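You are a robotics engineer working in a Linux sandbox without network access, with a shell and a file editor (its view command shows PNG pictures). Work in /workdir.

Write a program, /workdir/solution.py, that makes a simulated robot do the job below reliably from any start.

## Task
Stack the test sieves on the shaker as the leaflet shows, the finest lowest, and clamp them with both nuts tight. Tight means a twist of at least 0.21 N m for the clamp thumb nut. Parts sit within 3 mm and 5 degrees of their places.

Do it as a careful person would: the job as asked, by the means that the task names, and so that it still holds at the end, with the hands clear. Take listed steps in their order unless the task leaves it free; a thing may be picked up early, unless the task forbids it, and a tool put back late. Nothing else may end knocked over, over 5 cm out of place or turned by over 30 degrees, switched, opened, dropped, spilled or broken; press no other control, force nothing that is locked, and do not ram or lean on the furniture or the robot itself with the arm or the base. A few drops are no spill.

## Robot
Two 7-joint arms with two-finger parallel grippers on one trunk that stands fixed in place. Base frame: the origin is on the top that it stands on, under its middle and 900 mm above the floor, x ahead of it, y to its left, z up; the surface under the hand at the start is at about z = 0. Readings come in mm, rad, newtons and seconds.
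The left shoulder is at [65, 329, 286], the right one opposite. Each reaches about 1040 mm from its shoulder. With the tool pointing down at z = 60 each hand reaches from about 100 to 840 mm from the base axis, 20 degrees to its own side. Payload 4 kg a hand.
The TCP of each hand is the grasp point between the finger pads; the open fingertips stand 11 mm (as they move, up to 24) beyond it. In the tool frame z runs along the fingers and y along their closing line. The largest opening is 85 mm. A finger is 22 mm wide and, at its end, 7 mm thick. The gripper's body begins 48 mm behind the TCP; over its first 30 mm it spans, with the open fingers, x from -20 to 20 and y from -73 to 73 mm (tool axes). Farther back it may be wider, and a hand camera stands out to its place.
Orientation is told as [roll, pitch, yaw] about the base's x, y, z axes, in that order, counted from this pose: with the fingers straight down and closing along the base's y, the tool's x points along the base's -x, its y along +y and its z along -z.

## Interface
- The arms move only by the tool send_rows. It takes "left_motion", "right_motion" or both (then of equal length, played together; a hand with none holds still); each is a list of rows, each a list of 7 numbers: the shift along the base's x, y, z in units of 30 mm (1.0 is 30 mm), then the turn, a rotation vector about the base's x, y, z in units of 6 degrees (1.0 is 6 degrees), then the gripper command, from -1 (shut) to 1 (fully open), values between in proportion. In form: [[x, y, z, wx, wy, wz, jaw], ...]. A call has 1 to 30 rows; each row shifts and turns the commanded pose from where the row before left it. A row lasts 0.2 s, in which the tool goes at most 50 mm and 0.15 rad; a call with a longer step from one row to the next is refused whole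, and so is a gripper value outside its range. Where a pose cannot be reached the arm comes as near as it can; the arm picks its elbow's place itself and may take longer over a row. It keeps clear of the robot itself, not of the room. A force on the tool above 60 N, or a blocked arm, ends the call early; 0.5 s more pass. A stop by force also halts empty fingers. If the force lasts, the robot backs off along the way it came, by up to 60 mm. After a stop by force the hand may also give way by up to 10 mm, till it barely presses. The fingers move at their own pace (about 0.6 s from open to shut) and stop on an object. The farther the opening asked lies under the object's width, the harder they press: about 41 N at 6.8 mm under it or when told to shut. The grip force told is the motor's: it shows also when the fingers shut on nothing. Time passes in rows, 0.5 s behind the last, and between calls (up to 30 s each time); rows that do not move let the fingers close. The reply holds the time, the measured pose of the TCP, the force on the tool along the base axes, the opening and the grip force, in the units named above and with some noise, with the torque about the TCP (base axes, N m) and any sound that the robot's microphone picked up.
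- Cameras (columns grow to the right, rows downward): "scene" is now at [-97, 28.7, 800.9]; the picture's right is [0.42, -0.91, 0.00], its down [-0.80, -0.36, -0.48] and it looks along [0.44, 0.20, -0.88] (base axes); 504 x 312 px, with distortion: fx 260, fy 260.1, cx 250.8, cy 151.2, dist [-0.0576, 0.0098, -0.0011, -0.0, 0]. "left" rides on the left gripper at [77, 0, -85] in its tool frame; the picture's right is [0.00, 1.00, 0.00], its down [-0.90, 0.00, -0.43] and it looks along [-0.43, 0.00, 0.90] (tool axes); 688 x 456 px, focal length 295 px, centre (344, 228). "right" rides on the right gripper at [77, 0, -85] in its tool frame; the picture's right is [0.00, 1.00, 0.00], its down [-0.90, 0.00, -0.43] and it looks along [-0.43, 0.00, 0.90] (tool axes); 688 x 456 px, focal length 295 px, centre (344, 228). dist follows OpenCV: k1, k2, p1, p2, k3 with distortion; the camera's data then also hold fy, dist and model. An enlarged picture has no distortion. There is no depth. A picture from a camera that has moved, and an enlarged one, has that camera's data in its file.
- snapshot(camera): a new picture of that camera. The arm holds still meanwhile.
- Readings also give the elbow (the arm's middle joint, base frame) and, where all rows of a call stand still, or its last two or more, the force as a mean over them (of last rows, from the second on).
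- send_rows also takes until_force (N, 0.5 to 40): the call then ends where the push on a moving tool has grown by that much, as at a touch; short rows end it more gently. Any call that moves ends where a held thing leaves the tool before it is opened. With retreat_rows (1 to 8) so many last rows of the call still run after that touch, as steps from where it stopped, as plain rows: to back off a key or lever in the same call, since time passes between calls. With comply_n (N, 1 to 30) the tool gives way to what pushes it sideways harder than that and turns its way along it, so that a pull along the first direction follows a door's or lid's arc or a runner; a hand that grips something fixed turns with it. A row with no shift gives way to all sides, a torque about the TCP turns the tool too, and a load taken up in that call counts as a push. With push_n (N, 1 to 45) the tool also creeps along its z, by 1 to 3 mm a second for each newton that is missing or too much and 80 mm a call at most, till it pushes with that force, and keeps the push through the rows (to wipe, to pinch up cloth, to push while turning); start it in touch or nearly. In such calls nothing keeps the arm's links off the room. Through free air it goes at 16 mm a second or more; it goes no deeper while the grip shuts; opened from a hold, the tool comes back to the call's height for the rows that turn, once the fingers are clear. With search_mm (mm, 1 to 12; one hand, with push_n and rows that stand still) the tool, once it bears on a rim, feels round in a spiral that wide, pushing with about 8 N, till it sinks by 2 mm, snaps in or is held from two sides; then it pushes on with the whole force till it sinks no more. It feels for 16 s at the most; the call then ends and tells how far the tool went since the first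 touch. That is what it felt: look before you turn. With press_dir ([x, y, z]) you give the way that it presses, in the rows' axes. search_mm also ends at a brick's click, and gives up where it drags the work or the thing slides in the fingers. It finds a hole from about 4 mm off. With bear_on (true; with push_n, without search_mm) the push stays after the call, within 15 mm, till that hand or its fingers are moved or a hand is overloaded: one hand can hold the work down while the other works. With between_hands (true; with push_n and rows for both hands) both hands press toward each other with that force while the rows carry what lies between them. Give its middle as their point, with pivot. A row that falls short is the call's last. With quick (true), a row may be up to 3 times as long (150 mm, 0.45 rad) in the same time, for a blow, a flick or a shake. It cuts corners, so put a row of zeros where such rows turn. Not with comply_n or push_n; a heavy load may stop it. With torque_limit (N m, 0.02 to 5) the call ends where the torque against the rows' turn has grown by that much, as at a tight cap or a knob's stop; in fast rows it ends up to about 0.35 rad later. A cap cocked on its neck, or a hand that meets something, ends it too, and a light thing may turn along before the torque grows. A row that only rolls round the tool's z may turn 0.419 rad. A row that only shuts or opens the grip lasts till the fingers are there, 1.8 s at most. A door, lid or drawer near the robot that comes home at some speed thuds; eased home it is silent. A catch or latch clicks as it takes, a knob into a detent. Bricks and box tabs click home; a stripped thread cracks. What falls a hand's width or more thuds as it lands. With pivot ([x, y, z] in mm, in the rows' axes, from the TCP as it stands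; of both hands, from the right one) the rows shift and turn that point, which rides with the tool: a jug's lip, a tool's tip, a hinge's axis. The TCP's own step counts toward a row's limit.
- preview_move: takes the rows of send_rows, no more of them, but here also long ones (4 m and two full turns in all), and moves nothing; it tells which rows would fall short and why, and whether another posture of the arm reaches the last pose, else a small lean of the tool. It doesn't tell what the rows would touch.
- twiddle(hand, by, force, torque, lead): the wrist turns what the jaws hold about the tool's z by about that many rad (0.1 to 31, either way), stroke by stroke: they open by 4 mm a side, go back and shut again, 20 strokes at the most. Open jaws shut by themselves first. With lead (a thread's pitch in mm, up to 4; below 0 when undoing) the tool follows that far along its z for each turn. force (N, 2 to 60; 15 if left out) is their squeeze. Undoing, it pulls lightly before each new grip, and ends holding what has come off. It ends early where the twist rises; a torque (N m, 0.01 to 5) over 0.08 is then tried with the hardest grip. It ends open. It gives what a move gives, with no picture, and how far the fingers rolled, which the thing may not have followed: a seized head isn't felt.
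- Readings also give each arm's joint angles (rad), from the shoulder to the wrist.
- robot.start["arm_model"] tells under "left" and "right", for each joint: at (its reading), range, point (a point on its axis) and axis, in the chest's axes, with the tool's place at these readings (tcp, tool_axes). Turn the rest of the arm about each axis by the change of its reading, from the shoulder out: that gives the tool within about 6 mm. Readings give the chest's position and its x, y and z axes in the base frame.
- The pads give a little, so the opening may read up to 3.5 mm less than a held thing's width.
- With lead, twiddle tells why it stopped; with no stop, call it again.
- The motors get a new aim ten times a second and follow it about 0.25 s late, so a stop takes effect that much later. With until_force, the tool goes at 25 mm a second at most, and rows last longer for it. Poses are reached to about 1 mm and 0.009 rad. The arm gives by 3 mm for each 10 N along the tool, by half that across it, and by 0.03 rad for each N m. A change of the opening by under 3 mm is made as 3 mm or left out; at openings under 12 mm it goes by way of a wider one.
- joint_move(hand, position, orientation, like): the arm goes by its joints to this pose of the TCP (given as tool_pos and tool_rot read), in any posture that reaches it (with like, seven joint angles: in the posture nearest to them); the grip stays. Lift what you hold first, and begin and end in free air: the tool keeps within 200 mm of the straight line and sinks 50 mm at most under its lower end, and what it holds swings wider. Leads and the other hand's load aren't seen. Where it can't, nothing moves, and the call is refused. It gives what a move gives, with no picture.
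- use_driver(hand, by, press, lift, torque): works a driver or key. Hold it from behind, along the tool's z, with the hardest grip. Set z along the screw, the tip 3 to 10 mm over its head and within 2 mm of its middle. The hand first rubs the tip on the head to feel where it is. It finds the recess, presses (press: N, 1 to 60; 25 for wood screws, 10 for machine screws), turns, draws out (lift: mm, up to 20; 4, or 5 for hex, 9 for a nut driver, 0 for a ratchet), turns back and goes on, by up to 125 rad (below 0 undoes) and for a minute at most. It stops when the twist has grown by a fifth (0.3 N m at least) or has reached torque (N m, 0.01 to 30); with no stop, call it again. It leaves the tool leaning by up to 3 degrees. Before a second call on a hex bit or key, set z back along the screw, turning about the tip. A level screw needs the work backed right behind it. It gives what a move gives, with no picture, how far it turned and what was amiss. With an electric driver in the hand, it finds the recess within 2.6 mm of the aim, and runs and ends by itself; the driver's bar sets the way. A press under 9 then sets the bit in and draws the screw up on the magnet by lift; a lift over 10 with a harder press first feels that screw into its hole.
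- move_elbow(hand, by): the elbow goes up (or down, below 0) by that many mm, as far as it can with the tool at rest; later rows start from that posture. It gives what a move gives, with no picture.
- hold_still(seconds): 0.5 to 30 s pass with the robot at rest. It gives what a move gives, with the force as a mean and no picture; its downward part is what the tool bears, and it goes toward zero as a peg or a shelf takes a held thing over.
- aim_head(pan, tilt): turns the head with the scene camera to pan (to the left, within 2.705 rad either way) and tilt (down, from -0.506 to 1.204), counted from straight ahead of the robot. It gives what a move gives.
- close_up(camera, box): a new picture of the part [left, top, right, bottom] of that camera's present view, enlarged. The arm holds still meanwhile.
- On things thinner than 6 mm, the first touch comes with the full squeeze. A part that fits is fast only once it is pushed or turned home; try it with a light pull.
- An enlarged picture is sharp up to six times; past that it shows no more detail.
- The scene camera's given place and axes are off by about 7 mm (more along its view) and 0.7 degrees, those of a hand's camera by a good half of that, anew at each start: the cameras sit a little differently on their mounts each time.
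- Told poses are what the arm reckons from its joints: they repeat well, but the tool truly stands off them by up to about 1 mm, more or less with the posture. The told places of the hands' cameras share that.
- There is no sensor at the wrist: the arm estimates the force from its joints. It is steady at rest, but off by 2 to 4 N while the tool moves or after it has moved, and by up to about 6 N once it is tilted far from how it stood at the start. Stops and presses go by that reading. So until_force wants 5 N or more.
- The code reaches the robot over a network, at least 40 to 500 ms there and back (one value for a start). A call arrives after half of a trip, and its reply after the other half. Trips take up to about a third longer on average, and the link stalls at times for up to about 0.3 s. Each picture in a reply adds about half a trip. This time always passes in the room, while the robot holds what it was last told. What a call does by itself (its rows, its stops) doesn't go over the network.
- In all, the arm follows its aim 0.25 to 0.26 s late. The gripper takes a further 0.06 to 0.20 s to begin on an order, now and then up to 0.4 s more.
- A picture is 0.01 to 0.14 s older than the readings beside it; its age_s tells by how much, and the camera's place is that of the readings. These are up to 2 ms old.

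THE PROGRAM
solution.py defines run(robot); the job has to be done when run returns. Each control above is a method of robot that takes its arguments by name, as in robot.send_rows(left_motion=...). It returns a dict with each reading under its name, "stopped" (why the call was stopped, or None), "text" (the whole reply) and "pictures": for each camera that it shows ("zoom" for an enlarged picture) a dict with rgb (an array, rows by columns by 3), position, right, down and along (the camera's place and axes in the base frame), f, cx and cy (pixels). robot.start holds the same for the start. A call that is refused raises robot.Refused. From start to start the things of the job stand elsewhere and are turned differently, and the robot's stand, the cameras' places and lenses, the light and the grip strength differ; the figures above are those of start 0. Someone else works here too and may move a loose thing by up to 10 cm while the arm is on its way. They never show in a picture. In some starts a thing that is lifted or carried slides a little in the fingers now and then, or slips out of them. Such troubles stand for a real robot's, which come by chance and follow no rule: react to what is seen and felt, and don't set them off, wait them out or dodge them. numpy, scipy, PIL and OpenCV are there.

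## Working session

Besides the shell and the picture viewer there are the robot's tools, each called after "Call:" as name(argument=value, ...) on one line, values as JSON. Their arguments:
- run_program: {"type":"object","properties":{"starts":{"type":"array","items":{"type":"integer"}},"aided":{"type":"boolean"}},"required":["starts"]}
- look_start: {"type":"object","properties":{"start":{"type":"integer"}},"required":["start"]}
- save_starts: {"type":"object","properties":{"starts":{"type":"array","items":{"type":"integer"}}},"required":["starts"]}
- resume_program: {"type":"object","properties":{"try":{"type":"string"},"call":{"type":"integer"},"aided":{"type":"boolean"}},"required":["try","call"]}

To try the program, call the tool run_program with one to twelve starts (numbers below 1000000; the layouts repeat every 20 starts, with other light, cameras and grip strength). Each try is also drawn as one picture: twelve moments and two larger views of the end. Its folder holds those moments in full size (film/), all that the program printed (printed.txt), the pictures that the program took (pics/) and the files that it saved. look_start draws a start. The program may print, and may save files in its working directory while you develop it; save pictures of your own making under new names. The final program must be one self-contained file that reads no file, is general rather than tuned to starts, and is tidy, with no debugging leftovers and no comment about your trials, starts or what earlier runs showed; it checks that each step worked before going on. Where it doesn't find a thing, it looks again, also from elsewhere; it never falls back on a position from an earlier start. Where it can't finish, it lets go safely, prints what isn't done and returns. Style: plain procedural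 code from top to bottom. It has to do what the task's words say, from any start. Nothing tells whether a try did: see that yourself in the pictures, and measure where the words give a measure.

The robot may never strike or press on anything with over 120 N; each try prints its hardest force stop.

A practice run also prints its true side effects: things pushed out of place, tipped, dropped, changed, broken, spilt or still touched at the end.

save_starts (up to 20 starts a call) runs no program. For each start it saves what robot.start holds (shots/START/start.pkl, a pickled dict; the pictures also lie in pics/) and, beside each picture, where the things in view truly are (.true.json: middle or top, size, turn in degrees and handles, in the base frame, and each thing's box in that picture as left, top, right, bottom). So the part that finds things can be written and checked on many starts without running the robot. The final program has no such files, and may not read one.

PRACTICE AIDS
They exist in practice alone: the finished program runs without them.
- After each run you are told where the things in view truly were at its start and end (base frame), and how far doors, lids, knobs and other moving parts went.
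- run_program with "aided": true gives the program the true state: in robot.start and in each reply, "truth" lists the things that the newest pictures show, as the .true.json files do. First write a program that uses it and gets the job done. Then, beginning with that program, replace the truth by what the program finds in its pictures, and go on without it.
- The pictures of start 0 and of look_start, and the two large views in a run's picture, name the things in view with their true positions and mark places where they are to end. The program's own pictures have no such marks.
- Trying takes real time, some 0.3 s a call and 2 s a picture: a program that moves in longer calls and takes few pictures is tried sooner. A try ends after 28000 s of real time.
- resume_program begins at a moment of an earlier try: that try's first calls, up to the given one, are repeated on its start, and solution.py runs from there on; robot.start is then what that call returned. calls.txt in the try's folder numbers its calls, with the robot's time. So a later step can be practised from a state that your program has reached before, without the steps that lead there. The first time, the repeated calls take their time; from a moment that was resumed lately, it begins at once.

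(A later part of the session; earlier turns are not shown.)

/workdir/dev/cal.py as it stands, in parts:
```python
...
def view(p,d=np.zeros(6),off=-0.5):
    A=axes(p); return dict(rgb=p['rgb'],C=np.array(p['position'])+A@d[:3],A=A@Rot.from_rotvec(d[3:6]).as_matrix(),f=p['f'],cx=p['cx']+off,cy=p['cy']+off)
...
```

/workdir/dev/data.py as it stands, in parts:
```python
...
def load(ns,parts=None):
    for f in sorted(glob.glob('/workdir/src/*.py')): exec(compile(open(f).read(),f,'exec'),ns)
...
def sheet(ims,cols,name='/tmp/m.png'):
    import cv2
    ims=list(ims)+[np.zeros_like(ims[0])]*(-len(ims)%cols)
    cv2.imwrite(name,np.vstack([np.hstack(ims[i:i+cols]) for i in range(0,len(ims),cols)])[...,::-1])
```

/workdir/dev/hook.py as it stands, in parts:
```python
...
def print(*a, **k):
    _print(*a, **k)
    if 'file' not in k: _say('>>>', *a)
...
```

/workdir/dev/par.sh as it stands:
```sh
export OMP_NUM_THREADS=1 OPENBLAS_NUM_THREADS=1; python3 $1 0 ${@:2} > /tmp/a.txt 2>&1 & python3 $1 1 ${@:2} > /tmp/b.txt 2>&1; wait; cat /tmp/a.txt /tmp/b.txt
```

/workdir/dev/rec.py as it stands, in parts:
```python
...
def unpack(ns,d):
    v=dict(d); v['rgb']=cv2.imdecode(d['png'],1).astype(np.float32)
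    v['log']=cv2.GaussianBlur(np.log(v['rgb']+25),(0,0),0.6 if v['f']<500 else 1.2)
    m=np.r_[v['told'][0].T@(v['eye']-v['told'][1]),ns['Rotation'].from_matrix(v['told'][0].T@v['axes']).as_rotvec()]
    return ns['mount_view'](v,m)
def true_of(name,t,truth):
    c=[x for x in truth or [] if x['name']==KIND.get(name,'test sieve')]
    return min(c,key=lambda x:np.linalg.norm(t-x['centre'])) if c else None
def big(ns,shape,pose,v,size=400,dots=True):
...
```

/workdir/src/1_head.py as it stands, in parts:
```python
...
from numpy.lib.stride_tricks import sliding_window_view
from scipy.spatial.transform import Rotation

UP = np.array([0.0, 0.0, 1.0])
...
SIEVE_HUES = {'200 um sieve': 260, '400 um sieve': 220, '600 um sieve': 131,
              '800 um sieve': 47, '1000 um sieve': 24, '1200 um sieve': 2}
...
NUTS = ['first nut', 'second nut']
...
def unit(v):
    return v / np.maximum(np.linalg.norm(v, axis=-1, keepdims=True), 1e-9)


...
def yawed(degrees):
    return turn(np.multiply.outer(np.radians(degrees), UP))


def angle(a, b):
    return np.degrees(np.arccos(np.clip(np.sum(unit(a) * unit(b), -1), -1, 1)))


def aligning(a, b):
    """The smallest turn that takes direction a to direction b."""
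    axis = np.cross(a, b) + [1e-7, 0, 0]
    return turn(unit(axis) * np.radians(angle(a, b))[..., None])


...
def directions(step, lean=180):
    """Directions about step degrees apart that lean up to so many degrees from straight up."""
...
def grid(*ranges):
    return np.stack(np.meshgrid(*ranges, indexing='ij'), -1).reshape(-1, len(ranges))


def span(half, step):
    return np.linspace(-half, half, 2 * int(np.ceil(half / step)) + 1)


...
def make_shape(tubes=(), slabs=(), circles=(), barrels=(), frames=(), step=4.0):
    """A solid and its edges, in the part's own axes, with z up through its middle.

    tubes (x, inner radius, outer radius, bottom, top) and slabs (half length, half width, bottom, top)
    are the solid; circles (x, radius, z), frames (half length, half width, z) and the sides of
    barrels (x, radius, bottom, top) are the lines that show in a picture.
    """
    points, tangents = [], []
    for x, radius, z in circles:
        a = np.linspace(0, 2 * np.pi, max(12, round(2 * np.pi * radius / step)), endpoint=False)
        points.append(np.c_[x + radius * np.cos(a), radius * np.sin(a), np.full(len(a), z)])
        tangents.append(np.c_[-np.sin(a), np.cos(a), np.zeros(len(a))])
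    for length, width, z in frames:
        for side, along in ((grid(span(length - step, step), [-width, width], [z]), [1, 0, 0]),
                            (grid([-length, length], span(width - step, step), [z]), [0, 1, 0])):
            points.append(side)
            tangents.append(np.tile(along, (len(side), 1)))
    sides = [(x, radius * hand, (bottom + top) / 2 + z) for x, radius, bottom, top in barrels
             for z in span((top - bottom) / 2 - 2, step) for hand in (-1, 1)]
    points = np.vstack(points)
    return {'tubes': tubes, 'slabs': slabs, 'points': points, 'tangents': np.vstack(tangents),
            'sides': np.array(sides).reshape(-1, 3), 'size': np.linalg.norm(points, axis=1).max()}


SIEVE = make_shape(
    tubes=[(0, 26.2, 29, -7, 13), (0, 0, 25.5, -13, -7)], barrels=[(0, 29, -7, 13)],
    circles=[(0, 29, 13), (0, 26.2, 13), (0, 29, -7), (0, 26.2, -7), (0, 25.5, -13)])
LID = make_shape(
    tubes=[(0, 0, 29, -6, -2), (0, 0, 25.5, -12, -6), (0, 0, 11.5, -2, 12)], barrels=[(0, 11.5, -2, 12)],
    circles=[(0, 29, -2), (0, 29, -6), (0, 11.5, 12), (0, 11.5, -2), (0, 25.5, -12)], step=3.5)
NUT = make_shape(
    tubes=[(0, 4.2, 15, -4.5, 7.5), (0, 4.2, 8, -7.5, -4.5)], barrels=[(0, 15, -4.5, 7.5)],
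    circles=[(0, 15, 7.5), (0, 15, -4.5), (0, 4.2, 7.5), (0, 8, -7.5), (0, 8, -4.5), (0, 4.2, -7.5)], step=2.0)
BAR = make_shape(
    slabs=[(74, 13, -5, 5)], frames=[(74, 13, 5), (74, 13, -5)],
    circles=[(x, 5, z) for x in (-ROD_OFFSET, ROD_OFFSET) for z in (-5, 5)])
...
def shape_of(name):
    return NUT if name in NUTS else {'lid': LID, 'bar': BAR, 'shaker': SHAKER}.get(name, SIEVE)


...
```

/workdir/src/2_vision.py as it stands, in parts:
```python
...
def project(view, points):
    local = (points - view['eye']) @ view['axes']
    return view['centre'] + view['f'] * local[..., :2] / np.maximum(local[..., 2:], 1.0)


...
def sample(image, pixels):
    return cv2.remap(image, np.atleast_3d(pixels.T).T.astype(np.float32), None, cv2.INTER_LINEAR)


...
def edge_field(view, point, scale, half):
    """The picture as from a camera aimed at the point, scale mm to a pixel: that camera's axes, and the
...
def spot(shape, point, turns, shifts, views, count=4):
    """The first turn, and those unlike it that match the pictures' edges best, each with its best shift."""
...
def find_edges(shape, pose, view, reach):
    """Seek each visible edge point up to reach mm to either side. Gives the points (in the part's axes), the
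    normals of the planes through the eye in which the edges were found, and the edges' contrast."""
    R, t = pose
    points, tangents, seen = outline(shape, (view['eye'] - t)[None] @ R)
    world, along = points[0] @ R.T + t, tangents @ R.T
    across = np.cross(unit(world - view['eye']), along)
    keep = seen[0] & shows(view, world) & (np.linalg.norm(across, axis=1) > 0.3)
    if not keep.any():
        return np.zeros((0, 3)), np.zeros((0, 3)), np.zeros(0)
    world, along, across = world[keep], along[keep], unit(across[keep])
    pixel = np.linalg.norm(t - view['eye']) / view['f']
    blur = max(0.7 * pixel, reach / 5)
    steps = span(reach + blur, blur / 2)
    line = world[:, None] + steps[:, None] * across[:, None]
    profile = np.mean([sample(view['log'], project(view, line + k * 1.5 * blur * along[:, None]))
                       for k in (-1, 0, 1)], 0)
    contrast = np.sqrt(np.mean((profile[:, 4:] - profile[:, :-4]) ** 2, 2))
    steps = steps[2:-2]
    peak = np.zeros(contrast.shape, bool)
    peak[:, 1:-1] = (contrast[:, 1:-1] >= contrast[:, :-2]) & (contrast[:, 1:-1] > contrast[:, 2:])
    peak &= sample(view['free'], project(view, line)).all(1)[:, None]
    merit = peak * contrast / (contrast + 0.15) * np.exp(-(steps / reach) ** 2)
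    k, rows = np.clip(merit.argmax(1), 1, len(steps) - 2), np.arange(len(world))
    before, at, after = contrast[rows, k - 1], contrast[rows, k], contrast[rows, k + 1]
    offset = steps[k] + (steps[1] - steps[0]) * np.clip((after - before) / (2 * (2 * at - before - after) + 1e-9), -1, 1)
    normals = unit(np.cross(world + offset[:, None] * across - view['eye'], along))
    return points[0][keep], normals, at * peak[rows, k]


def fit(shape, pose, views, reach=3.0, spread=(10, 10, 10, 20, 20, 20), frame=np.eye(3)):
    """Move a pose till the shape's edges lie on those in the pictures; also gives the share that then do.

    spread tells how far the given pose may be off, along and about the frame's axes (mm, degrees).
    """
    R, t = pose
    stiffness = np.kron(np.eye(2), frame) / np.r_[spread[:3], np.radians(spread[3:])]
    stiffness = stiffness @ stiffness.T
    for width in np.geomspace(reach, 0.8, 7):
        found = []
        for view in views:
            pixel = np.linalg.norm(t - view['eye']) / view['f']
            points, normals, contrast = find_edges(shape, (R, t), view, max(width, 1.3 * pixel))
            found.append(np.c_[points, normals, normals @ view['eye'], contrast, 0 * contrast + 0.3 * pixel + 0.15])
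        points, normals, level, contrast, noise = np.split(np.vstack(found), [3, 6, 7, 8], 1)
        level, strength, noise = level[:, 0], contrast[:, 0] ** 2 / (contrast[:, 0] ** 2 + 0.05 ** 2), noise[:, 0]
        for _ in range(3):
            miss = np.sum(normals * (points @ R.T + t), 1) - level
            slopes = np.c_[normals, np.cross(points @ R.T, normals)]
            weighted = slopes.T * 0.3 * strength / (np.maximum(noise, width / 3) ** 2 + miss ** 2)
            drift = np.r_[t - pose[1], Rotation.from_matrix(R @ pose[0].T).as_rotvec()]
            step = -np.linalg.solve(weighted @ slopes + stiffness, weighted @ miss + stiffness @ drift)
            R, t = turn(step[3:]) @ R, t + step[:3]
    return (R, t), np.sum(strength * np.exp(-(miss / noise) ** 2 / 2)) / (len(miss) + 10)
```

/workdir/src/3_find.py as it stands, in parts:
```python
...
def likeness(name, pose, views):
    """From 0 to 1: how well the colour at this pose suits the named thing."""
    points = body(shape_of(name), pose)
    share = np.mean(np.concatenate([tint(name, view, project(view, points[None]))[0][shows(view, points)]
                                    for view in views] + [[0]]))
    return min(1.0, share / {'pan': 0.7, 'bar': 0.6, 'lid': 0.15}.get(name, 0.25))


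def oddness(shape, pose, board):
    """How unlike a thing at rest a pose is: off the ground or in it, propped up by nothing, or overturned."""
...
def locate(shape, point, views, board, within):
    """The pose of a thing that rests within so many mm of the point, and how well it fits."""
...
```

```bash
cd /workdir
cat > dev/shape.py <<'E'
import sys; sys.path.insert(0,'/workdir/dev')
from rec import *
load(globals())
C=[c for f in sorted(glob.glob('runs/014_*/col.pkl')) for c in pickle.load(open(f,'rb'))['close']]
ims=[]
for names,h in ((list(SIEVE_HUES),13),(['pan'],13),(['lid'],12),(NUTS,7.5)):
    sh=shape_of(names[0]); rs=np.arange(1,32,.1); zs=np.arange(-15,15,.2); acc=np.zeros((len(zs),len(rs))); n=0
    for c in [c for c in C if c['name'] in names and c['truth'].get('tilt',0)<2][::3 if len(names)>2 else 1]:
        t=np.array(c['truth']['centre']); t[2]=h+12*(t[2]>h+6)
        for d in c['views']:
            v=unpack(globals(),d)
            (R,t2),q=fit(sh,(np.eye(3),t),[v],2.5,(3,3,.01,.01,.01,.01))
            if q<.3: continue
            a=np.radians(np.arange(0,360,4)); U=np.c_[np.cos(a),np.sin(a),0*a]
            g=np.gradient(v['log'],axis=(0,1))
            tang=np.cross(UP,U); px=np.linalg.norm(t2-v['eye'])/v['f']
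            for i,z in enumerate(zs):
                P=t2+z*UP+rs[:,None,None]*U; p=project(v,P); tt=unit(project(v,P+tang*.1)-p)
                gx,gy=sample(g[1],p),sample(g[0],p)
                nrm=np.sqrt(((gx*tt[...,1:]-gy*tt[...,:1])**2).mean(2))/px; tg=np.sqrt(((gx*tt[...,:1]+gy*tt[...,1:])**2).mean(2))/px
                e=np.maximum(nrm-2*tg,0); acc[i]+=(e/(e+.25)).mean(1)
            n+=1
    acc/=n; from scipy.ndimage import maximum_filter
    pk=np.argwhere((acc==maximum_filter(acc,(15,11)))&(acc>acc.max()*.35)); print(names[0],n,[(round(rs[j],1),round(zs[i],1),round(acc[i,j],2)) for i,j in sorted(pk.tolist(),key=lambda k:-acc[tuple(k)])[:9]])
    ims.append(cv2.resize(cv2.applyColorMap((acc[::-1]/acc.max()*255).astype(np.uint8),cv2.COLORMAP_INFERNO)[...,::-1],(372,360)))
sheet(ims,4)
E
python3 dev/shape.py | sed 's/np.float64//g'
```

```text
200 um sieve 33 [((28.8), (12.6), (0.59)), ((26.2), (12.0), (0.51)), ((25.1), (-4.8), (0.46)), ((27.8), (8.2), (0.42)), ((27.8), (-11.4), (0.36)), ((29.9), (3.8), (0.33)), ((29.1), (-5.4), (0.25)), ((1.0), (-5.0), (0.21))]
pan 20 [((26.5), (12.0), (0.51)), ((28.7), (12.2), (0.49)), ((27.7), (8.4), (0.35)), ((30.9), (1.8), (0.22)), ((31.6), (6.0), (0.18))]
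lid 8 [((11.9), (11.4), (0.57)), ((27.8), (-1.6), (0.42)), ((28.9), (-4.6), (0.38)), ((12.0), (-1.0), (0.32)), ((14.0), (5.6), (0.27))]
first nut 31 [((4.4), (6.8), (0.76)), ((15.0), (7.4), (0.44))]
```

View /tmp/m.png

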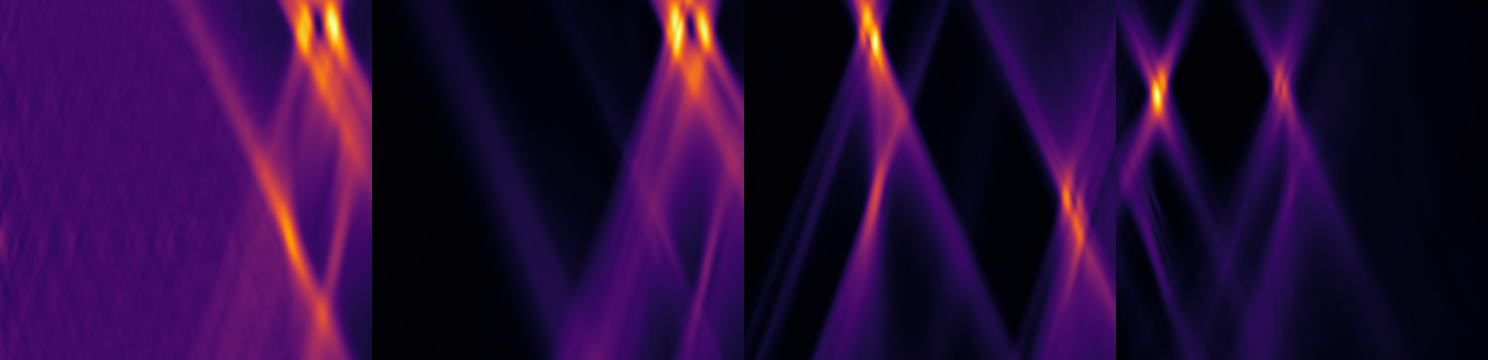

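```bash
cd /workdir && python3 - <<'E'
import sys; sys.path.insert(0,'/workdir/dev')
from rec import *
load(globals())
R=pickle.load(open('runs/011_start38/rec.pkl','rb'))['rec']
ims=[]
for k,sz in ((171,19),(177,19),(174,21)):
    r=R[k]; v=unpack(globals(),r['views'][-1]); c=project(v,r['pose'][1]); s=sz*v['f']/((r['pose'][1]-v['eye'])@v['axes'][:,2]); kk=2*s/500
    ims.append(cv2.warpAffine(v['rgb'],np.array([[kk,0,c[0]-s],[0,kk,c[1]-s]]),(500,500),flags=cv2.WARP_INVERSE_MAP|cv2.INTER_CUBIC).clip(0,255).astype(np.uint8))
sheet(ims,3)
E
```

```text
(no output)
```

View /tmp/m.png

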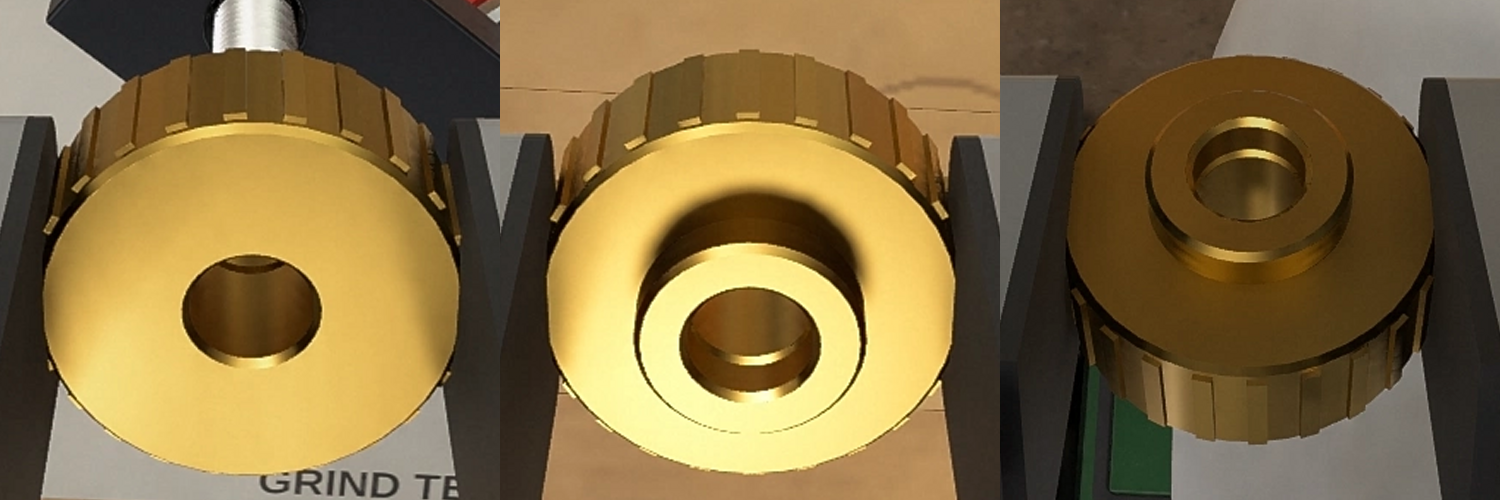

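```bash
cd /workdir && python3 - <<'E'
s=open('src/1_head.py').read()
old=s[s.index("    for length, width, z in frames:"):s.index("    points = np.vstack(points)")]
new='''    for length, width, z in frames:
        for side in (-1, 1):
            for edge, along in ((grid(span(length - step, step), [side * width], [z]), [1, 0, 0]),
                                (grid([side * length], span(width - step, step), [z]), [0, 1, 0])):
                points.append(edge)
                tangents.append(np.tile(along, (len(edge), 1)))
    sides = [(x, radius * side, (bottom + top) / 2 + z) for x, radius, bottom, top in barrels
             for side in (-1, 1) for z in span((top - bottom) / 2 - 2, step)]
'''
s=s.replace(old,new)
old=s[s.index("SIEVE = make_shape("):s.index("BAR = make_shape(")]
new='''SIEVE = make_shape(
    tubes=[(0, 26.2, 29, -7, 13), (0, 0, 25.5, -13, -7)], barrels=[(0, 29, -7, 13)],
    circles=[(0, 28.8, 12.6), (0, 26.3, 12.5), (0, 28.9, -7), (0, 26.1, -7), (0, 25.5, -13)], step=3.0)
LID = make_shape(
    tubes=[(0, 0, 28, -6, -2), (0, 0, 29, -6, -3), (0, 0, 25.5, -12, -6), (0, 0, 12, -2, 11.5)], barrels=[(0, 12, -2, 11)],
    circles=[(0, 27.9, -2), (0, 29, -3), (0, 29, -6), (0, 11.9, 11.4), (0, 12, -2), (0, 25.5, -12)], step=3.0)
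NUT = make_shape(
    tubes=[(0, 4.3, 14.7, -4.5, 7.3), (0, 4.3, 7.4, -7.3, -4.5)], barrels=[(0, 15, -4.5, 7.5)],
    circles=[(0, 14.1, 7.5), (0, 14.8, 6.8), (0, 14.8, -3.8), (0, 14.1, -4.5), (0, 4.4, 7.25),
             (0, 7.2, -7.2), (0, 7.5, -4.5), (0, 4.4, -7.25)], step=1.5)
'''
s=s.replace(old,new)
s=s.replace("from scipy.spatial.transform import Rotation","from scipy.ndimage import uniform_filter1d\nfrom scipy.spatial.transform import Rotation")
open('src/1_head.py','w').write(s)

s=open('src/2_vision.py').read()
old=s[s.index("    profile = np.mean([sample("):s.index("    k, rows = np.clip(merit")]
new='''    profiles = np.array([sample(view['log'], project(view, line + k * 1.5 * blur * along[:, None])) for k in (-1, 0, 1)])
    slopes = profiles[:, :, 4:] - profiles[:, :, :-4]
    # A true edge rises alike at neighbouring points; a mesh or a grain does not.
    steady = np.mean(uniform_filter1d(slopes.mean(0), 3, 0) ** 2, 2)
    strength = steady / (uniform_filter1d(np.mean(slopes ** 2, (0, 3)), 3, 0) + 0.05 ** 2)
    contrast, steps = np.sqrt(steady), steps[2:-2]
    peak = np.zeros(contrast.shape, bool)
    peak[:, 1:-1] = (contrast[:, 1:-1] >= contrast[:, :-2]) & (contrast[:, 1:-1] > contrast[:, 2:])
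    peak &= sample(view['free'], project(view, line)).all(1)[:, None]
    merit = peak * strength * contrast / (contrast + 0.1) * np.exp(-(steps / reach) ** 2)
'''
s=s.replace(old,new)
s=s.replace("return points[0][keep], normals, at * peak[rows, k]","return points[0][keep], normals, (strength * peak)[rows, k]")
s=s.replace("and the edges' contrast.","and how clear the edges are.")
s=s.replace("""            points, normals, contrast = find_edges(shape, (R, t), view, max(width, 1.3 * pixel))
            found.append(np.c_[points, normals, normals @ view['eye'], contrast, 0 * contrast + 0.3 * pixel + 0.15])
        points, normals, level, contrast, noise = np.split(np.vstack(found), [3, 6, 7, 8], 1)
        level, strength, noise = level[:, 0], contrast[:, 0] ** 2 / (contrast[:, 0] ** 2 + 0.05 ** 2), noise[:, 0]
""","""            points, normals, strength = find_edges(shape, (R, t), view, max(width, 1.3 * pixel))
            found.append(np.c_[points, normals, normals @ view['eye'], strength, 0 * strength + 0.3 * pixel + 0.2])
        found = np.vstack(found)
        points, normals, (level, strength, noise) = found[:, :3], found[:, 3:6], found[:, 6:].T
""")
s=s.replace("np.geomspace(reach, 0.8, 7)","np.geomspace(reach, 0.7, 7)")
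s=s.replace("""    return (R, t), np.sum(strength * np.exp(-(miss / noise) ** 2 / 2)) / (len(miss) + 10)""",
"""    support = np.sum(strength * np.exp(-(miss / noise) ** 2 / 2))
    return (R, t), support / np.sqrt((len(miss) + 10) * len(views) * 0.6 * len(shape['points']))""")
s=s.replace("also gives the share that then do.","also gives how well they then do (0 to 1).")
open('src/2_vision.py','w').write(s)
E
cat > dev/b1.py <<'E'
import sys; sys.path.insert(0,'/workdir/dev')
from rec import *
load(globals())
mode=sys.argv[2] if len(sys.argv)>2 else '1'
rng=np.random.default_rng(0); S={}; bad=[]; t0=time.time()
for f in sorted(glob.glob('runs/*/col.pkl'))[int(sys.argv[1])::2]:
    D=pickle.load(open(f,'rb'))
    for c in D['close']:
        n=c['name']; T=c['truth']; sh=shape_of(n)
        if len(sys.argv)>3 and not any(k in n for k in sys.argv[3:]): continue
        V=[unpack(globals(),d) for d in c['views']]
        if not V: continue
        for vs in ([V] if mode=='2' else [V[:1]] if mode=='1' else [V[1:]]):
            if not vs: continue
            pose,q=locate(sh,np.array(T['centre'])+rng.normal(0,3,3),vs,D['w']['board'],13)
            e=pose[1]-T['centre']; ray=unit(pose[1]-vs[0]['eye']); dep=e@ray; lat=np.linalg.norm(e-dep*ray); dt=angle(pose[0][:,2],UP)-T.get('tilt',0)
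            k='nut' if n in NUTS else 'sieve' if n in SIEVE_HUES else n
            if lat>3 or abs(dep)>8 or abs(dt)>7: print('BAD',f[-10:-8],n,e,'tilt %.0f/%d q %.2f'%(angle(pose[0][:,2],UP),T.get('tilt',0),q)); bad.append(big(globals(),sh,pose,vs[0],260))
            else: S.setdefault(k,[]).append((q,dep,lat,abs(dt),likeness(n,pose,vs)))
for k,a in S.items(): a=np.array(a); print(k,len(a),'q min %.2f mean %.2f depth %.1f±%.1f lat %.1f tilt %.1f max %.1f like min %.2f'%(a[:,0].min(),a[:,0].mean(),a[:,1].mean(),a[:,1].std(),a[:,2].mean(),a[:,3].mean(),a[:,3].max(),a[:,4].min()))
print('%.0fs'%(time.time()-t0)); sheet(bad[:12] or [np.zeros((260,260,3),np.uint8)],6,f'/tmp/m{sys.argv[1]}.png')
E
bash dev/par.sh dev/b1.py 1; bash dev/par.sh dev/b1.py 2
```

```text
BAD 40 200 um sieve [ 0.8  -0.45  1.03] tilt 177/0 q 0.33
BAD 40 1200 um sieve [0.48 0.72 3.72] tilt 28/0 q 0.35
BAD 40 400 um sieve [-0.53  0.39  5.95] tilt 180/0 q 0.39
BAD 40 1000 um sieve [-1.84 -0.3   5.34] tilt 174/0 q 0.29
BAD 42 400 um sieve [-0.65 -2.15  6.15] tilt 179/0 q 0.38
BAD 42 800 um sieve [-0.37 -0.13  5.94] tilt 33/0 q 0.30
BAD 42 lid [-8.87  6.96 11.63] tilt 42/0 q 0.14
BAD 42 600 um sieve [ 0.48 -1.6   2.95] tilt 26/0 q 0.33
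BAD 44 400 um sieve [-4.34 -0.96  4.93] tilt 19/26 q 0.54
BAD 44 1200 um sieve [-1.65 -0.43  5.24] tilt 175/0 q 0.32
BAD 44 600 um sieve [ 4.81 -1.3   7.92] tilt 2/0 q 0.28
BAD 46 400 um sieve [ 0.54 -0.62  5.65] tilt 180/0 q 0.42
BAD 46 1200 um sieve [ 0.14 -0.09  6.05] tilt 30/0 q 0.40
BAD 46 second nut [ 0.03 -2.64 -4.01] tilt 57/46 q 0.11
BAD 46 800 um sieve [-0.66  0.55  4.57] tilt 174/0 q 0.34
BAD 48 200 um sieve [-0.17 -0.27  6.79] tilt 29/0 q 0.38
BAD 48 600 um sieve [3.85 0.23 2.66] tilt 33/0 q 0.35
BAD 48 1000 um sieve [-2.39  0.12  1.53] tilt 31/0 q 0.35
sieve 14 q min 0.36 mean 0.53 depth -2.6±2.2 lat 0.9 tilt 0.9 max 2.5 like min 1.00
lid 4 q min 0.27 mean 0.42 depth -0.5±2.1 lat 1.0 tilt 0.8 max 1.7 like min 1.00
bar 5 q min 0.68 mean 0.70 depth 2.4±0.5 lat 0.8 tilt 0.8 max 1.1 like min 1.00
nut 9 q min 0.47 mean 0.53 depth -3.0±1.7 lat 0.7 tilt 1.2 max 2.7 like min 1.00
pan 5 q min 0.39 mean 0.44 depth -1.4±2.0 lat 0.4 tilt 0.9 max 1.2 like min 1.00
9s
BAD 41 200 um sieve [0.07 2.66 3.02] tilt 25/0 q 0.33
BAD 41 1000 um sieve [-1.33  0.81  6.14] tilt 175/0 q 0.30
BAD 43 1200 um sieve [-0.09  0.02  4.45] tilt 27/0 q 0.50
BAD 43 lid [-4.9  -2.26  8.74] tilt 1/0 q 0.22
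BAD 43 pan [0.95 1.87 8.08] tilt 31/0 q 0.16
BAD 43 200 um sieve [ 1.67 -0.02  4.42] tilt 25/0 q 0.30
BAD 43 600 um sieve [0.55 0.59 3.92] tilt 30/0 q 0.33
BAD 45 200 um sieve [-0.79  1.    4.81] tilt 28/0 q 0.35
BAD 45 400 um sieve [-1.97  1.54  5.71] tilt 28/0 q 0.36
BAD 45 1200 um sieve [-1.91  1.36  4.48] tilt 27/0 q 0.48
BAD 45 600 um sieve [ 3.5  -3.74 10.61] tilt 30/0 q 0.41
BAD 47 400 um sieve [-1.25  0.31  8.65] tilt 28/0 q 0.34
BAD 47 600 um sieve [0.42 0.04 4.24] tilt 176/0 q 0.37
BAD 47 800 um sieve [ 2.97 -3.8  10.12] tilt 0/0 q 0.25
BAD 47 1200 um sieve [ 1.09 -0.    3.92] tilt 28/0 q 0.48
BAD 49 200 um sieve [ 1.92 -0.3   2.49] tilt 27/0 q 0.38
BAD 49 1000 um sieve [ 0.96 -1.38  6.1 ] tilt 29/0 q 0.34
BAD 49 600 um sieve [-2.95  0.89 -8.04] tilt 30/30 q 0.40
BAD 49 800 um sieve [ 0.48 -0.38  5.52] tilt 31/0 q 0.33
BAD 49 first nut [-1.89 -0.94  8.93] tilt 2/0 q 0.33
pan 4 q min 0.35 mean 0.44 depth -2.4±2.0 lat 1.0 tilt 0.7 max 1.0 like min 1.00
sieve 13 q min 0.44 mean 0.54 depth -2.4±2.4 lat 1.3 tilt 0.8 max 1.4 like min 1.00
lid 4 q min 0.43 mean 0.54 depth 0.0±0.7 lat 1.1 tilt 0.6 max 0.7 like min 1.00
bar 5 q min 0.61 mean 0.67 depth 2.2±0.9 lat 1.2 tilt 0.7 max 1.4 like min 1.00
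nut 9 q min 0.36 mean 0.48 depth -3.7±1.6 lat 1.2 tilt 2.1 max 5.0 like min 0.91
9s
BAD 42 pan [-0.47 -0.34  2.56] tilt 174/0 q 0.16
BAD 42 600 um sieve [ 0.48 -1.6   2.95] tilt 26/0 q 0.33
sieve 29 q min 0.47 mean 0.60 depth 0.4±0.9 lat 0.8 tilt 1.0 max 1.8 like min 1.00
lid 5 q min 0.40 mean 0.48 depth 1.2±0.5 lat 1.0 tilt 0.3 max 0.6 like min 1.00
bar 5 q min 0.59 mean 0.60 depth 1.2±0.3 lat 0.7 tilt 0.2 max 0.2 like min 1.00
nut 10 q min 0.39 mean 0.44 depth -0.4±1.7 lat 0.7 tilt 2.2 max 5.4 like min 1.00
pan 4 q min 0.45 mean 0.49 depth 0.4±1.2 lat 0.3 tilt 0.8 max 1.0 like min 1.00
16s
BAD 43 second nut [-2.85  0.61 -0.68] tilt 12/0 q 0.32
BAD 45 1200 um sieve [-1.91  1.36  4.48] tilt 27/0 q 0.48
BAD 45 600 um sieve [ 3.5  -3.74 10.61] tilt 30/0 q 0.41
pan 5 q min 0.43 mean 0.48 depth 0.9±0.4 lat 1.0 tilt 0.7 max 1.1 like min 1.00
sieve 28 q min 0.42 mean 0.57 depth 0.6±1.3 lat 1.1 tilt 1.1 max 2.0 like min 1.00
lid 5 q min 0.33 mean 0.50 depth 0.5±0.9 lat 1.1 tilt 0.6 max 1.5 like min 1.00
bar 5 q min 0.57 mean 0.64 depth 1.8±0.6 lat 1.0 tilt 0.2 max 0.2 like min 1.00
nut 9 q min 0.28 mean 0.41 depth 0.2±2.8 lat 1.1 tilt 4.2 max 6.7 like min 0.91
16s
```

```bash
cd /workdir && cat > dev/t6.py <<'E'
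import sys; sys.path.insert(0,'/workdir/dev')
from rec import *
load(globals())
ims=[]
for st,n in ((40,'400 um sieve'),(46,'1200 um sieve'),(42,'lid')):
    D=pickle.load(open(f'runs/014_start{st}/col.pkl','rb')); c=[c for c in D['close'] if c['name']==n][0]
    v=unpack(globals(),c['views'][0]); t=np.array(c['truth']['centre']); sh=shape_of(n)
    p,q=fit(sh,(np.eye(3),t),[v],3); print(n,'from truth',p[1]-t,angle(p[0][:,2],UP),q); ims.append(big(globals(),sh,p,v,300))
    steps=span(13,sh['size']/22)
    for k,s in enumerate(spot(sh,t,aligning(UP,directions(15)),grid(steps,steps,steps),[v])):
        p,q=fit(sh,s,[v],3); print('   start',s[1]-t,'%.0f'%angle(s[0][:,2],UP),'->',p[1]-t,'%.0f %.2f odd %.2f'%(angle(p[0][:,2],UP),q,oddness(sh,p,D['w']['board'])))
        if k==0: ims+=[big(globals(),sh,s,v,300),big(globals(),sh,p,v,300)]
    F=edge_field(v,t,sh['size']/20,30)[1]; ims.append(cv2.resize(np.dstack([F*127+128,np.full(F.shape[:2],128)]).clip(0,255).astype(np.uint8),(300,300),interpolation=0))
sheet(ims,4)
E
python3 dev/t6.py
```

```text
400 um sieve from truth [-1.41  1.25  3.08] 1.3115281880969818 0.4635814107203635
   start [0. 0. 0.] 0 -> [-1.41  1.25  3.08] 1 0.46 odd 0.00
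   start [ 1.3 -1.3  0. ] 30 -> [-0.65 -0.76  5.12] 27 0.43 odd 0.13
   start [ 2.6 -1.3  0. ] 150 -> [-0.04 -0.73  5.41] 153 0.38 odd 0.31
   start [0. 0. 0.] 180 -> [ 0.07 -0.28  0.89] 178 0.50 odd 0.17
1200 um sieve from truth [-1.93 -0.39  4.61] 0.7339471052282022 0.46371828340828625
   start [0. 0. 0.] 0 -> [-1.93 -0.39  4.61] 1 0.46 odd 0.02
   start [2.6 0.  0. ] 30 -> [-0.15  0.27  7.51] 31 0.39 odd 0.01
   start [ 2.6 -1.3  0. ] 150 -> [ 0.48 -1.25  4.55] 159 0.39 odd 0.20
   start [0. 0. 0.] 180 -> [-0.49 -0.59  5.25] 174 0.50 odd 0.17
lid from truth [-0.11 -0.93 -1.05] 0.7153725235168995 0.6116266040959805
   start [0. 0. 0.] 0 -> [-0.11 -0.93 -1.05] 1 0.61 odd 0.00
   start [-3.9  1.3 -1.3] 30 -> [-3.94  2.08  1.36] 31 0.23 odd 0.09
   start [-2.6  2.6 -1.3] 150 -> [-3.77  2.91  1.81] 151 0.18 odd 0.17
   start [-3.9  1.3 -1.3] 180 -> [-5.97  2.23  3.25] 172 0.26 odd 0.19
```

View /tmp/m.png

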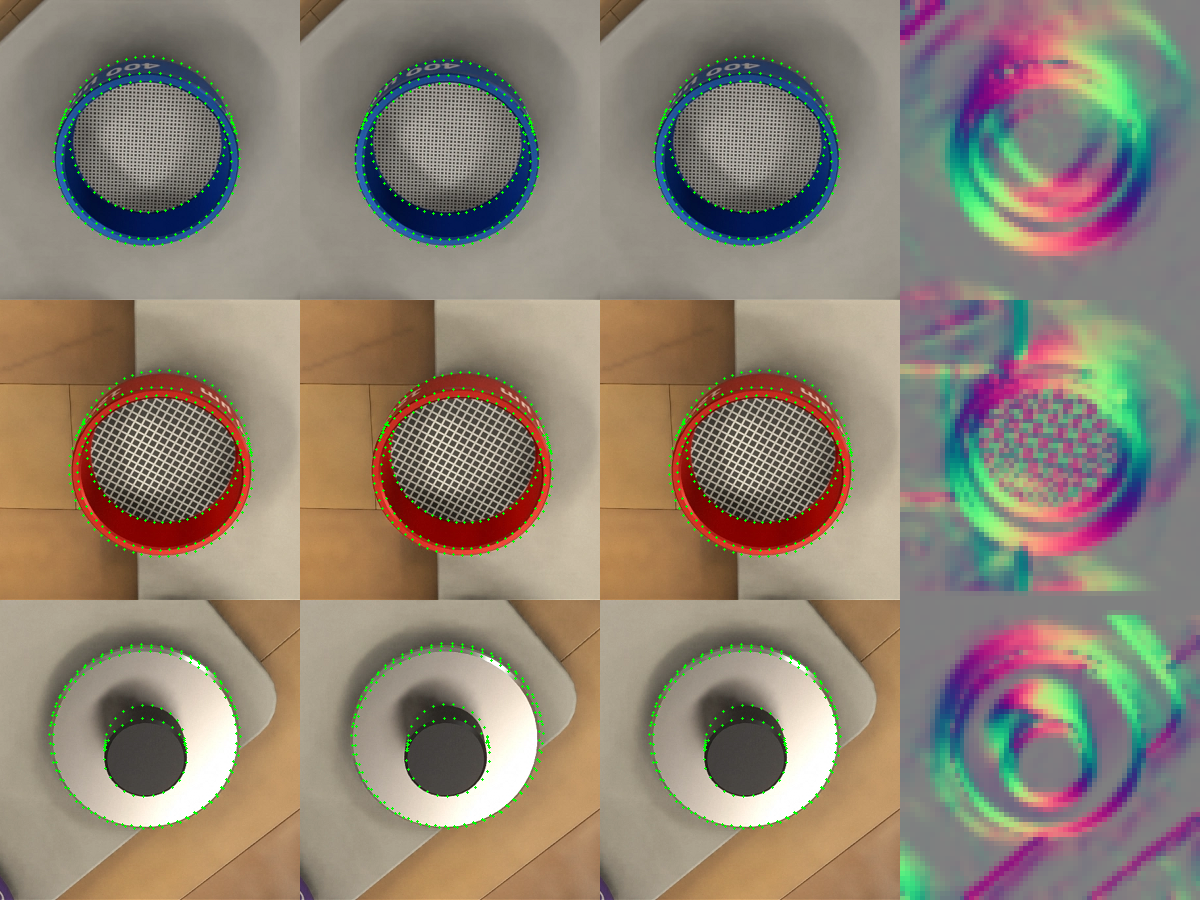

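```bash
cd /workdir && cat > dev/shape2.py <<'E'
import sys; sys.path.insert(0,'/workdir/dev')
from rec import *
load(globals())
C=[c for f in sorted(glob.glob('runs/014_*/col.pkl')) for c in pickle.load(open(f,'rb'))['close']]
RR=[r for f in glob.glob('runs/01[1-9]_*/rec.pkl') for r in pickle.load(open(f,'rb'))['rec']]
def prof(sh,items,r0,z0,title):
    # mean edge strength against radial offset from circle (r0,z0), for sectors toward/side/away from the eye
    offs=np.arange(-2,2.01,.05); acc=np.zeros((3,len(offs)))
    for v,t in items:
        b=np.arctan2(*(v['eye']-t)[1::-1]); px=np.linalg.norm(t-v['eye'])/v['f']
        for i,As in enumerate((np.arange(-25,26,3),np.r_[75:106:3,-105:-74:3],np.arange(155,206,3))):
            a=b+np.radians(As); U=np.c_[np.cos(a),np.sin(a),0*a]
            f=lambda o:sample(v['log'],project(v,t+z0*UP+(r0+offs+o)[:,None,None]*U))
            g=np.sqrt(((f(.1)-f(-.1))**2).mean(2)); acc[i]+=(g/(g+.1)).mean(1)
    acc/=len(items); s=''
    for nm,a in zip(('near','side','far'),acc):
        pk=[k for k in range(1,len(a)-1) if a[k]==a[max(0,k-5):k+6].max() and a[k]>.2]
        s+=' %s '%nm+','.join('%.2f(%.1f)'%(r0+offs[k],a[k]) for k in pk)
    print('  ',title,(r0,z0),s)
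for names,h,circ in ((list(SIEVE_HUES),13,[(27.6,13),(26,-7),(29,-7)]),(['lid'],12,[(12,12),(28.5,-2)]),(NUTS,7.5,[(14.5,7.5),(4.4,7.5),(15,-4.5)])):
    sh=shape_of(names[0]); print(names[0])
    for k in (0,1,2):
        items=[]
        if k<2: src=[(c['views'][k],np.array(c['truth']['centre'])) for c in C if c['name'] in names and c['truth'].get('tilt',0)<2 and len(c['views'])>k][:40]
        else: src=[(r['views'][-1],np.array(true_of(r['name'],r['pose'][1],r['views'][-1]['truth'])['centre'])) for r in RR if r['name'] in names and r['fn']=='measure_held' and angle(r['pose'][0][:,2],UP)<1.5 and true_of(r['name'],r['pose'][1],r['views'][-1]['truth'])][:40]
        for d,t in src:
            v=unpack(globals(),d)
            if k<2: t[2]=h+12*(t[2]>h+6)
            (R,t2),q=fit(sh,(np.eye(3),t),[v],2,(3,3,.01,.01,.01,.01))
            if q>.25: items.append((v,t2))
        if items:
            for r0,z0 in circ: prof(sh,items,r0,z0,'view%d n%d ang%.0f'%(k,len(items),np.mean([angle(v['eye']-t,UP) for v,t in items])))
E
python3 dev/shape2.py
```

```text
200 um sieve
   view0 n38 ang21 (27.6, 13)  near 26.05(0.6),28.40(0.4),28.90(0.5) side 26.50(0.5),28.75(0.6) far 26.55(0.4),28.55(0.5)
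   view0 n38 ang21 (26, -7)  near 25.80(0.2) side 25.20(0.6) far 25.80(0.6)
   view0 n38 ang21 (29, -7)  near 28.75(0.4) side 29.45(0.3) far 
   view1 n39 ang22 (27.6, 13)  near 26.20(0.5),28.50(0.4),28.95(0.4) side 26.50(0.5),28.85(0.5) far 26.50(0.4),28.55(0.5)
   view1 n39 ang22 (26, -7)  near 25.15(0.2),26.80(0.2) side 25.15(0.5) far 25.70(0.6)
   view1 n39 ang22 (29, -7)  near 28.90(0.4) side 28.90(0.3) far 
   view2 n40 ang37 (27.6, 13)  near 26.10(0.6),28.25(0.4),29.05(0.5) side 26.45(0.5),28.25(0.6) far 26.05(0.4),27.95(0.4)
   view2 n40 ang37 (26, -7)  near  side 24.20(0.3),25.30(0.5),27.85(0.2) far 25.85(0.5)
   view2 n40 ang37 (29, -7)  near 28.90(0.6) side 27.85(0.2) far 
lid
   view0 n10 ang20 (12, 12)  near 10.95(0.4) side 10.95(0.4),11.80(0.8) far 11.45(0.7)
   view0 n10 ang20 (28.5, -2)  near 27.90(0.4),29.20(0.3),29.65(0.3) side 27.95(0.4) far 27.95(0.5)
   view1 n10 ang21 (12, 12)  near 10.95(0.3),12.35(0.2) side 11.00(0.4),11.85(0.7) far 11.45(0.7)
   view1 n10 ang21 (28.5, -2)  near 27.90(0.3),29.25(0.3),30.10(0.3) side 27.95(0.4),28.85(0.2) far 27.90(0.3)
first nut
   view0 n16 ang21 (14.5, 7.5)  near 14.45(0.4),15.15(0.5) side 14.75(0.5) far 14.60(0.5)
   view0 n16 ang21 (4.4, 7.5)  near 4.70(0.8) side 4.55(0.6) far 4.00(0.7),4.80(0.4)
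   view0 n16 ang21 (15, -4.5)  near 14.65(0.3) side 15.40(0.4) far 
   view1 n15 ang24 (14.5, 7.5)  near 14.45(0.4),15.20(0.4) side 15.05(0.4) far 14.70(0.4)
   view1 n15 ang24 (4.4, 7.5)  near 4.70(0.8) side 4.50(0.6) far 3.95(0.7),4.85(0.4)
   view1 n15 ang24 (15, -4.5)  near 14.50(0.3) side 15.30(0.4) far 
   view2 n2 ang34 (14.5, 7.5)  near 13.75(0.2),14.55(0.7),15.40(0.4),16.15(0.2) side 14.30(0.7) far 14.15(0.5)
   view2 n2 ang34 (4.4, 7.5)  near 3.65(0.6),4.35(0.7) side 3.50(0.3),4.80(0.7) far 3.80(0.7),4.75(0.5)
   view2 n2 ang34 (15, -4.5)  near 14.25(0.6) side 14.10(0.5),14.75(0.5),16.30(0.4) far 
```

```bash
cd /workdir && cat > dev/shape3.py <<'E'
import sys; sys.path.insert(0,'/workdir/dev')
from rec import *
load(globals())
C=[c for f in sorted(glob.glob('runs/014_*/col.pkl')) for c in pickle.load(open(f,'rb'))['close']]
RR=[r for f in glob.glob('runs/01[1-9]_*/rec.pkl') for r in pickle.load(open(f,'rb'))['rec']]
def sets(names,h):
    out=[]
    for k in (0,2):
        if k<2: src=[(c['views'][k],np.array(c['truth']['centre']),np.eye(3)) for c in C if c['name'] in names and c['truth'].get('tilt',0)<2 and len(c['views'])>k][:30]
        else: src=[(r['views'][-1],np.array(true_of(r['name'],r['pose'][1],r['views'][-1]['truth'])['centre']),r['pose'][0]) for r in RR if r['name'] in names and r['fn']=='measure_held' and angle(r['pose'][0][:,2],UP)<5 and true_of(r['name'],r['pose'][1],r['views'][-1]['truth']) and np.linalg.norm(true_of(r['name'],r['pose'][1],r['views'][-1]['truth'])['centre']-r['pose'][1])<9][::2 if len(names)>2 else 1][:30]
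        for d,t,R in src:
            if k<2: t[2]=h+12*(t[2]>h+6)
        out.append([(unpack(globals(),d),t,R) for d,t,R in src])
    return out
def test(label,S,**k):
    sh=make_shape(**k); s=label; rng=np.random.default_rng(1)
    for items in S:
        a=[]
        for v,t,R in items:
            ray=unit(t-v['eye']); p,q=fit(sh,(R,t+rng.normal(0,.6,3)+ray*rng.normal(0,3)),[v],3); a.append(((p[1]-t)@ray,q,angle(p[0][:,2],R[:,2])))
        a=np.array(a); s+=' | n%d depth %.1f±%.1f q %.2f tilt %.1f'%(len(a),a[:,0].mean(),a[:,0].std(),a[:,1].mean(),a[:,2].mean())
    print(s)
if sys.argv[1]=='0':
  for nm in (list(SIEVE_HUES),['pan']):
    S=sets(nm,13); k=dict(tubes=[(0,26,29,-6.5,12.6),(0,0,25.5,-13,-6.5)],barrels=[(0,29,-7,13)],step=3.)
    test('A',S,circles=[(0,28.7,12.7),(0,26.4,13),(0,25.25,-6.3),(0,28.9,-7),(0,25.5,-13)],**k)
    test('B',S,circles=[(0,28.4,13),(0,29,12.4),(0,26.5,13),(0,25.9,12.4),(0,25.25,-6.3),(0,28.9,-7),(0,25.5,-13)],**k)
    test('C',S,circles=[(0,28.4,13),(0,29,12.4),(0,26.4,13),(0,25.25,-6.3),(0,28.9,-7),(0,25.5,-13)],**k)
else:
    S=sets(['lid'],12); k=dict(tubes=LID['tubes'],barrels=[(0,12,-2,11)],step=3.)
    test('lidA',S,circles=[(0,27.95,-2),(0,29,-3),(0,29,-6),(0,11.9,11.2),(0,12,-2),(0,25.5,-12)],**k)
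    test('lidB',S,circles=[(0,27.95,-2),(0,29,-3),(0,29,-5.5),(0,11,12),(0,11.9,11.2),(0,12,-2),(0,25.5,-12)],**k)
    S=sets(NUTS,7.5); k=dict(tubes=NUT['tubes'],barrels=[(0,15.2,-4.5,7.5)],step=1.5); low=[(0,15,-3.9),(0,14.4,-4.5),(0,7.2,-7.2),(0,7.5,-4.5),(0,4.45,-6.8)]
    test('nutA',S,circles=[(0,14.4,7.5),(0,15,6.9),(0,4.45,6.8)]+low,**k)
    test('nutB',S,circles=[(0,14.4,7.5),(0,15,6.9),(0,4.4,6.8),(0,4.85,7.5)]+low,**k)
    test('nutC',S,circles=[(0,14.6,7.3),(0,4.45,6.8),(0,14.7,-4.3)]+low[2:],**k)
    S=sets(['bar'],25); 
    for S1 in S[:1]: S1.clear(); S1+=[(unpack(globals(),c['views'][0]),np.array(c['truth']['centre']),yawed(c['truth']['yaw'])) for c in C if c['name']=='bar']
    for wd,z in((13,5),(12.8,4.8),(12.7,5)): test('bar%s'%wd,S,slabs=[(61+wd,wd,-z,z)],frames=[(61+wd,wd,z),(61+wd,wd,-z)],circles=[(x,5,zz) for x in(-58,58) for zz in(-z,z)])
E
bash dev/par.sh dev/shape3.py
```

```text
A | n30 depth -1.3±2.7 q 0.63 tilt 0.7 | n27 depth 1.0±2.0 q 0.46 tilt 0.6
B | n30 depth -2.7±5.8 q 0.58 tilt 0.7 | n27 depth 1.5±0.9 q 0.42 tilt 0.5
C | n30 depth -1.6±3.9 q 0.61 tilt 0.7 | n27 depth 0.8±0.9 q 0.48 tilt 0.6
A | n10 depth -1.3±3.1 q 0.46 tilt 1.6 | n8 depth -1.0±0.5 q 0.43 tilt 0.4
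B | n10 depth -4.6±5.8 q 0.40 tilt 1.6 | n8 depth -0.6±0.6 q 0.54 tilt 0.5
C | n10 depth -1.4±1.4 q 0.47 tilt 1.1 | n8 depth -1.1±0.6 q 0.48 tilt 0.5
lidA | n10 depth -1.0±3.2 q 0.49 tilt 0.5 | n3 depth -2.3±2.0 q 0.32 tilt 2.9
lidB | n10 depth -4.3±3.7 q 0.43 tilt 1.0 | n3 depth -4.0±0.1 q 0.34 tilt 3.5
nutA | n16 depth -3.0±2.8 q 0.56 tilt 2.0 | n4 depth 1.9±1.5 q 0.50 tilt 1.9
nutB | n16 depth -3.3±3.2 q 0.57 tilt 1.9 | n4 depth 2.7±2.3 q 0.46 tilt 1.8
nutC | n16 depth -2.1±1.9 q 0.58 tilt 1.8 | n4 depth 3.0±2.2 q 0.47 tilt 1.0
bar13 | n10 depth 2.2±0.7 q 0.78 tilt 1.6 | n18 depth 1.4±0.4 q 0.56 tilt 5.5
bar12.8 | n10 depth -0.2±0.7 q 0.71 tilt 1.0 | n18 depth -0.1±0.4 q 0.56 tilt 5.7
bar12.7 | n10 depth -1.2±0.7 q 0.70 tilt 1.7 | n18 depth -0.7±0.4 q 0.56 tilt 5.8
```

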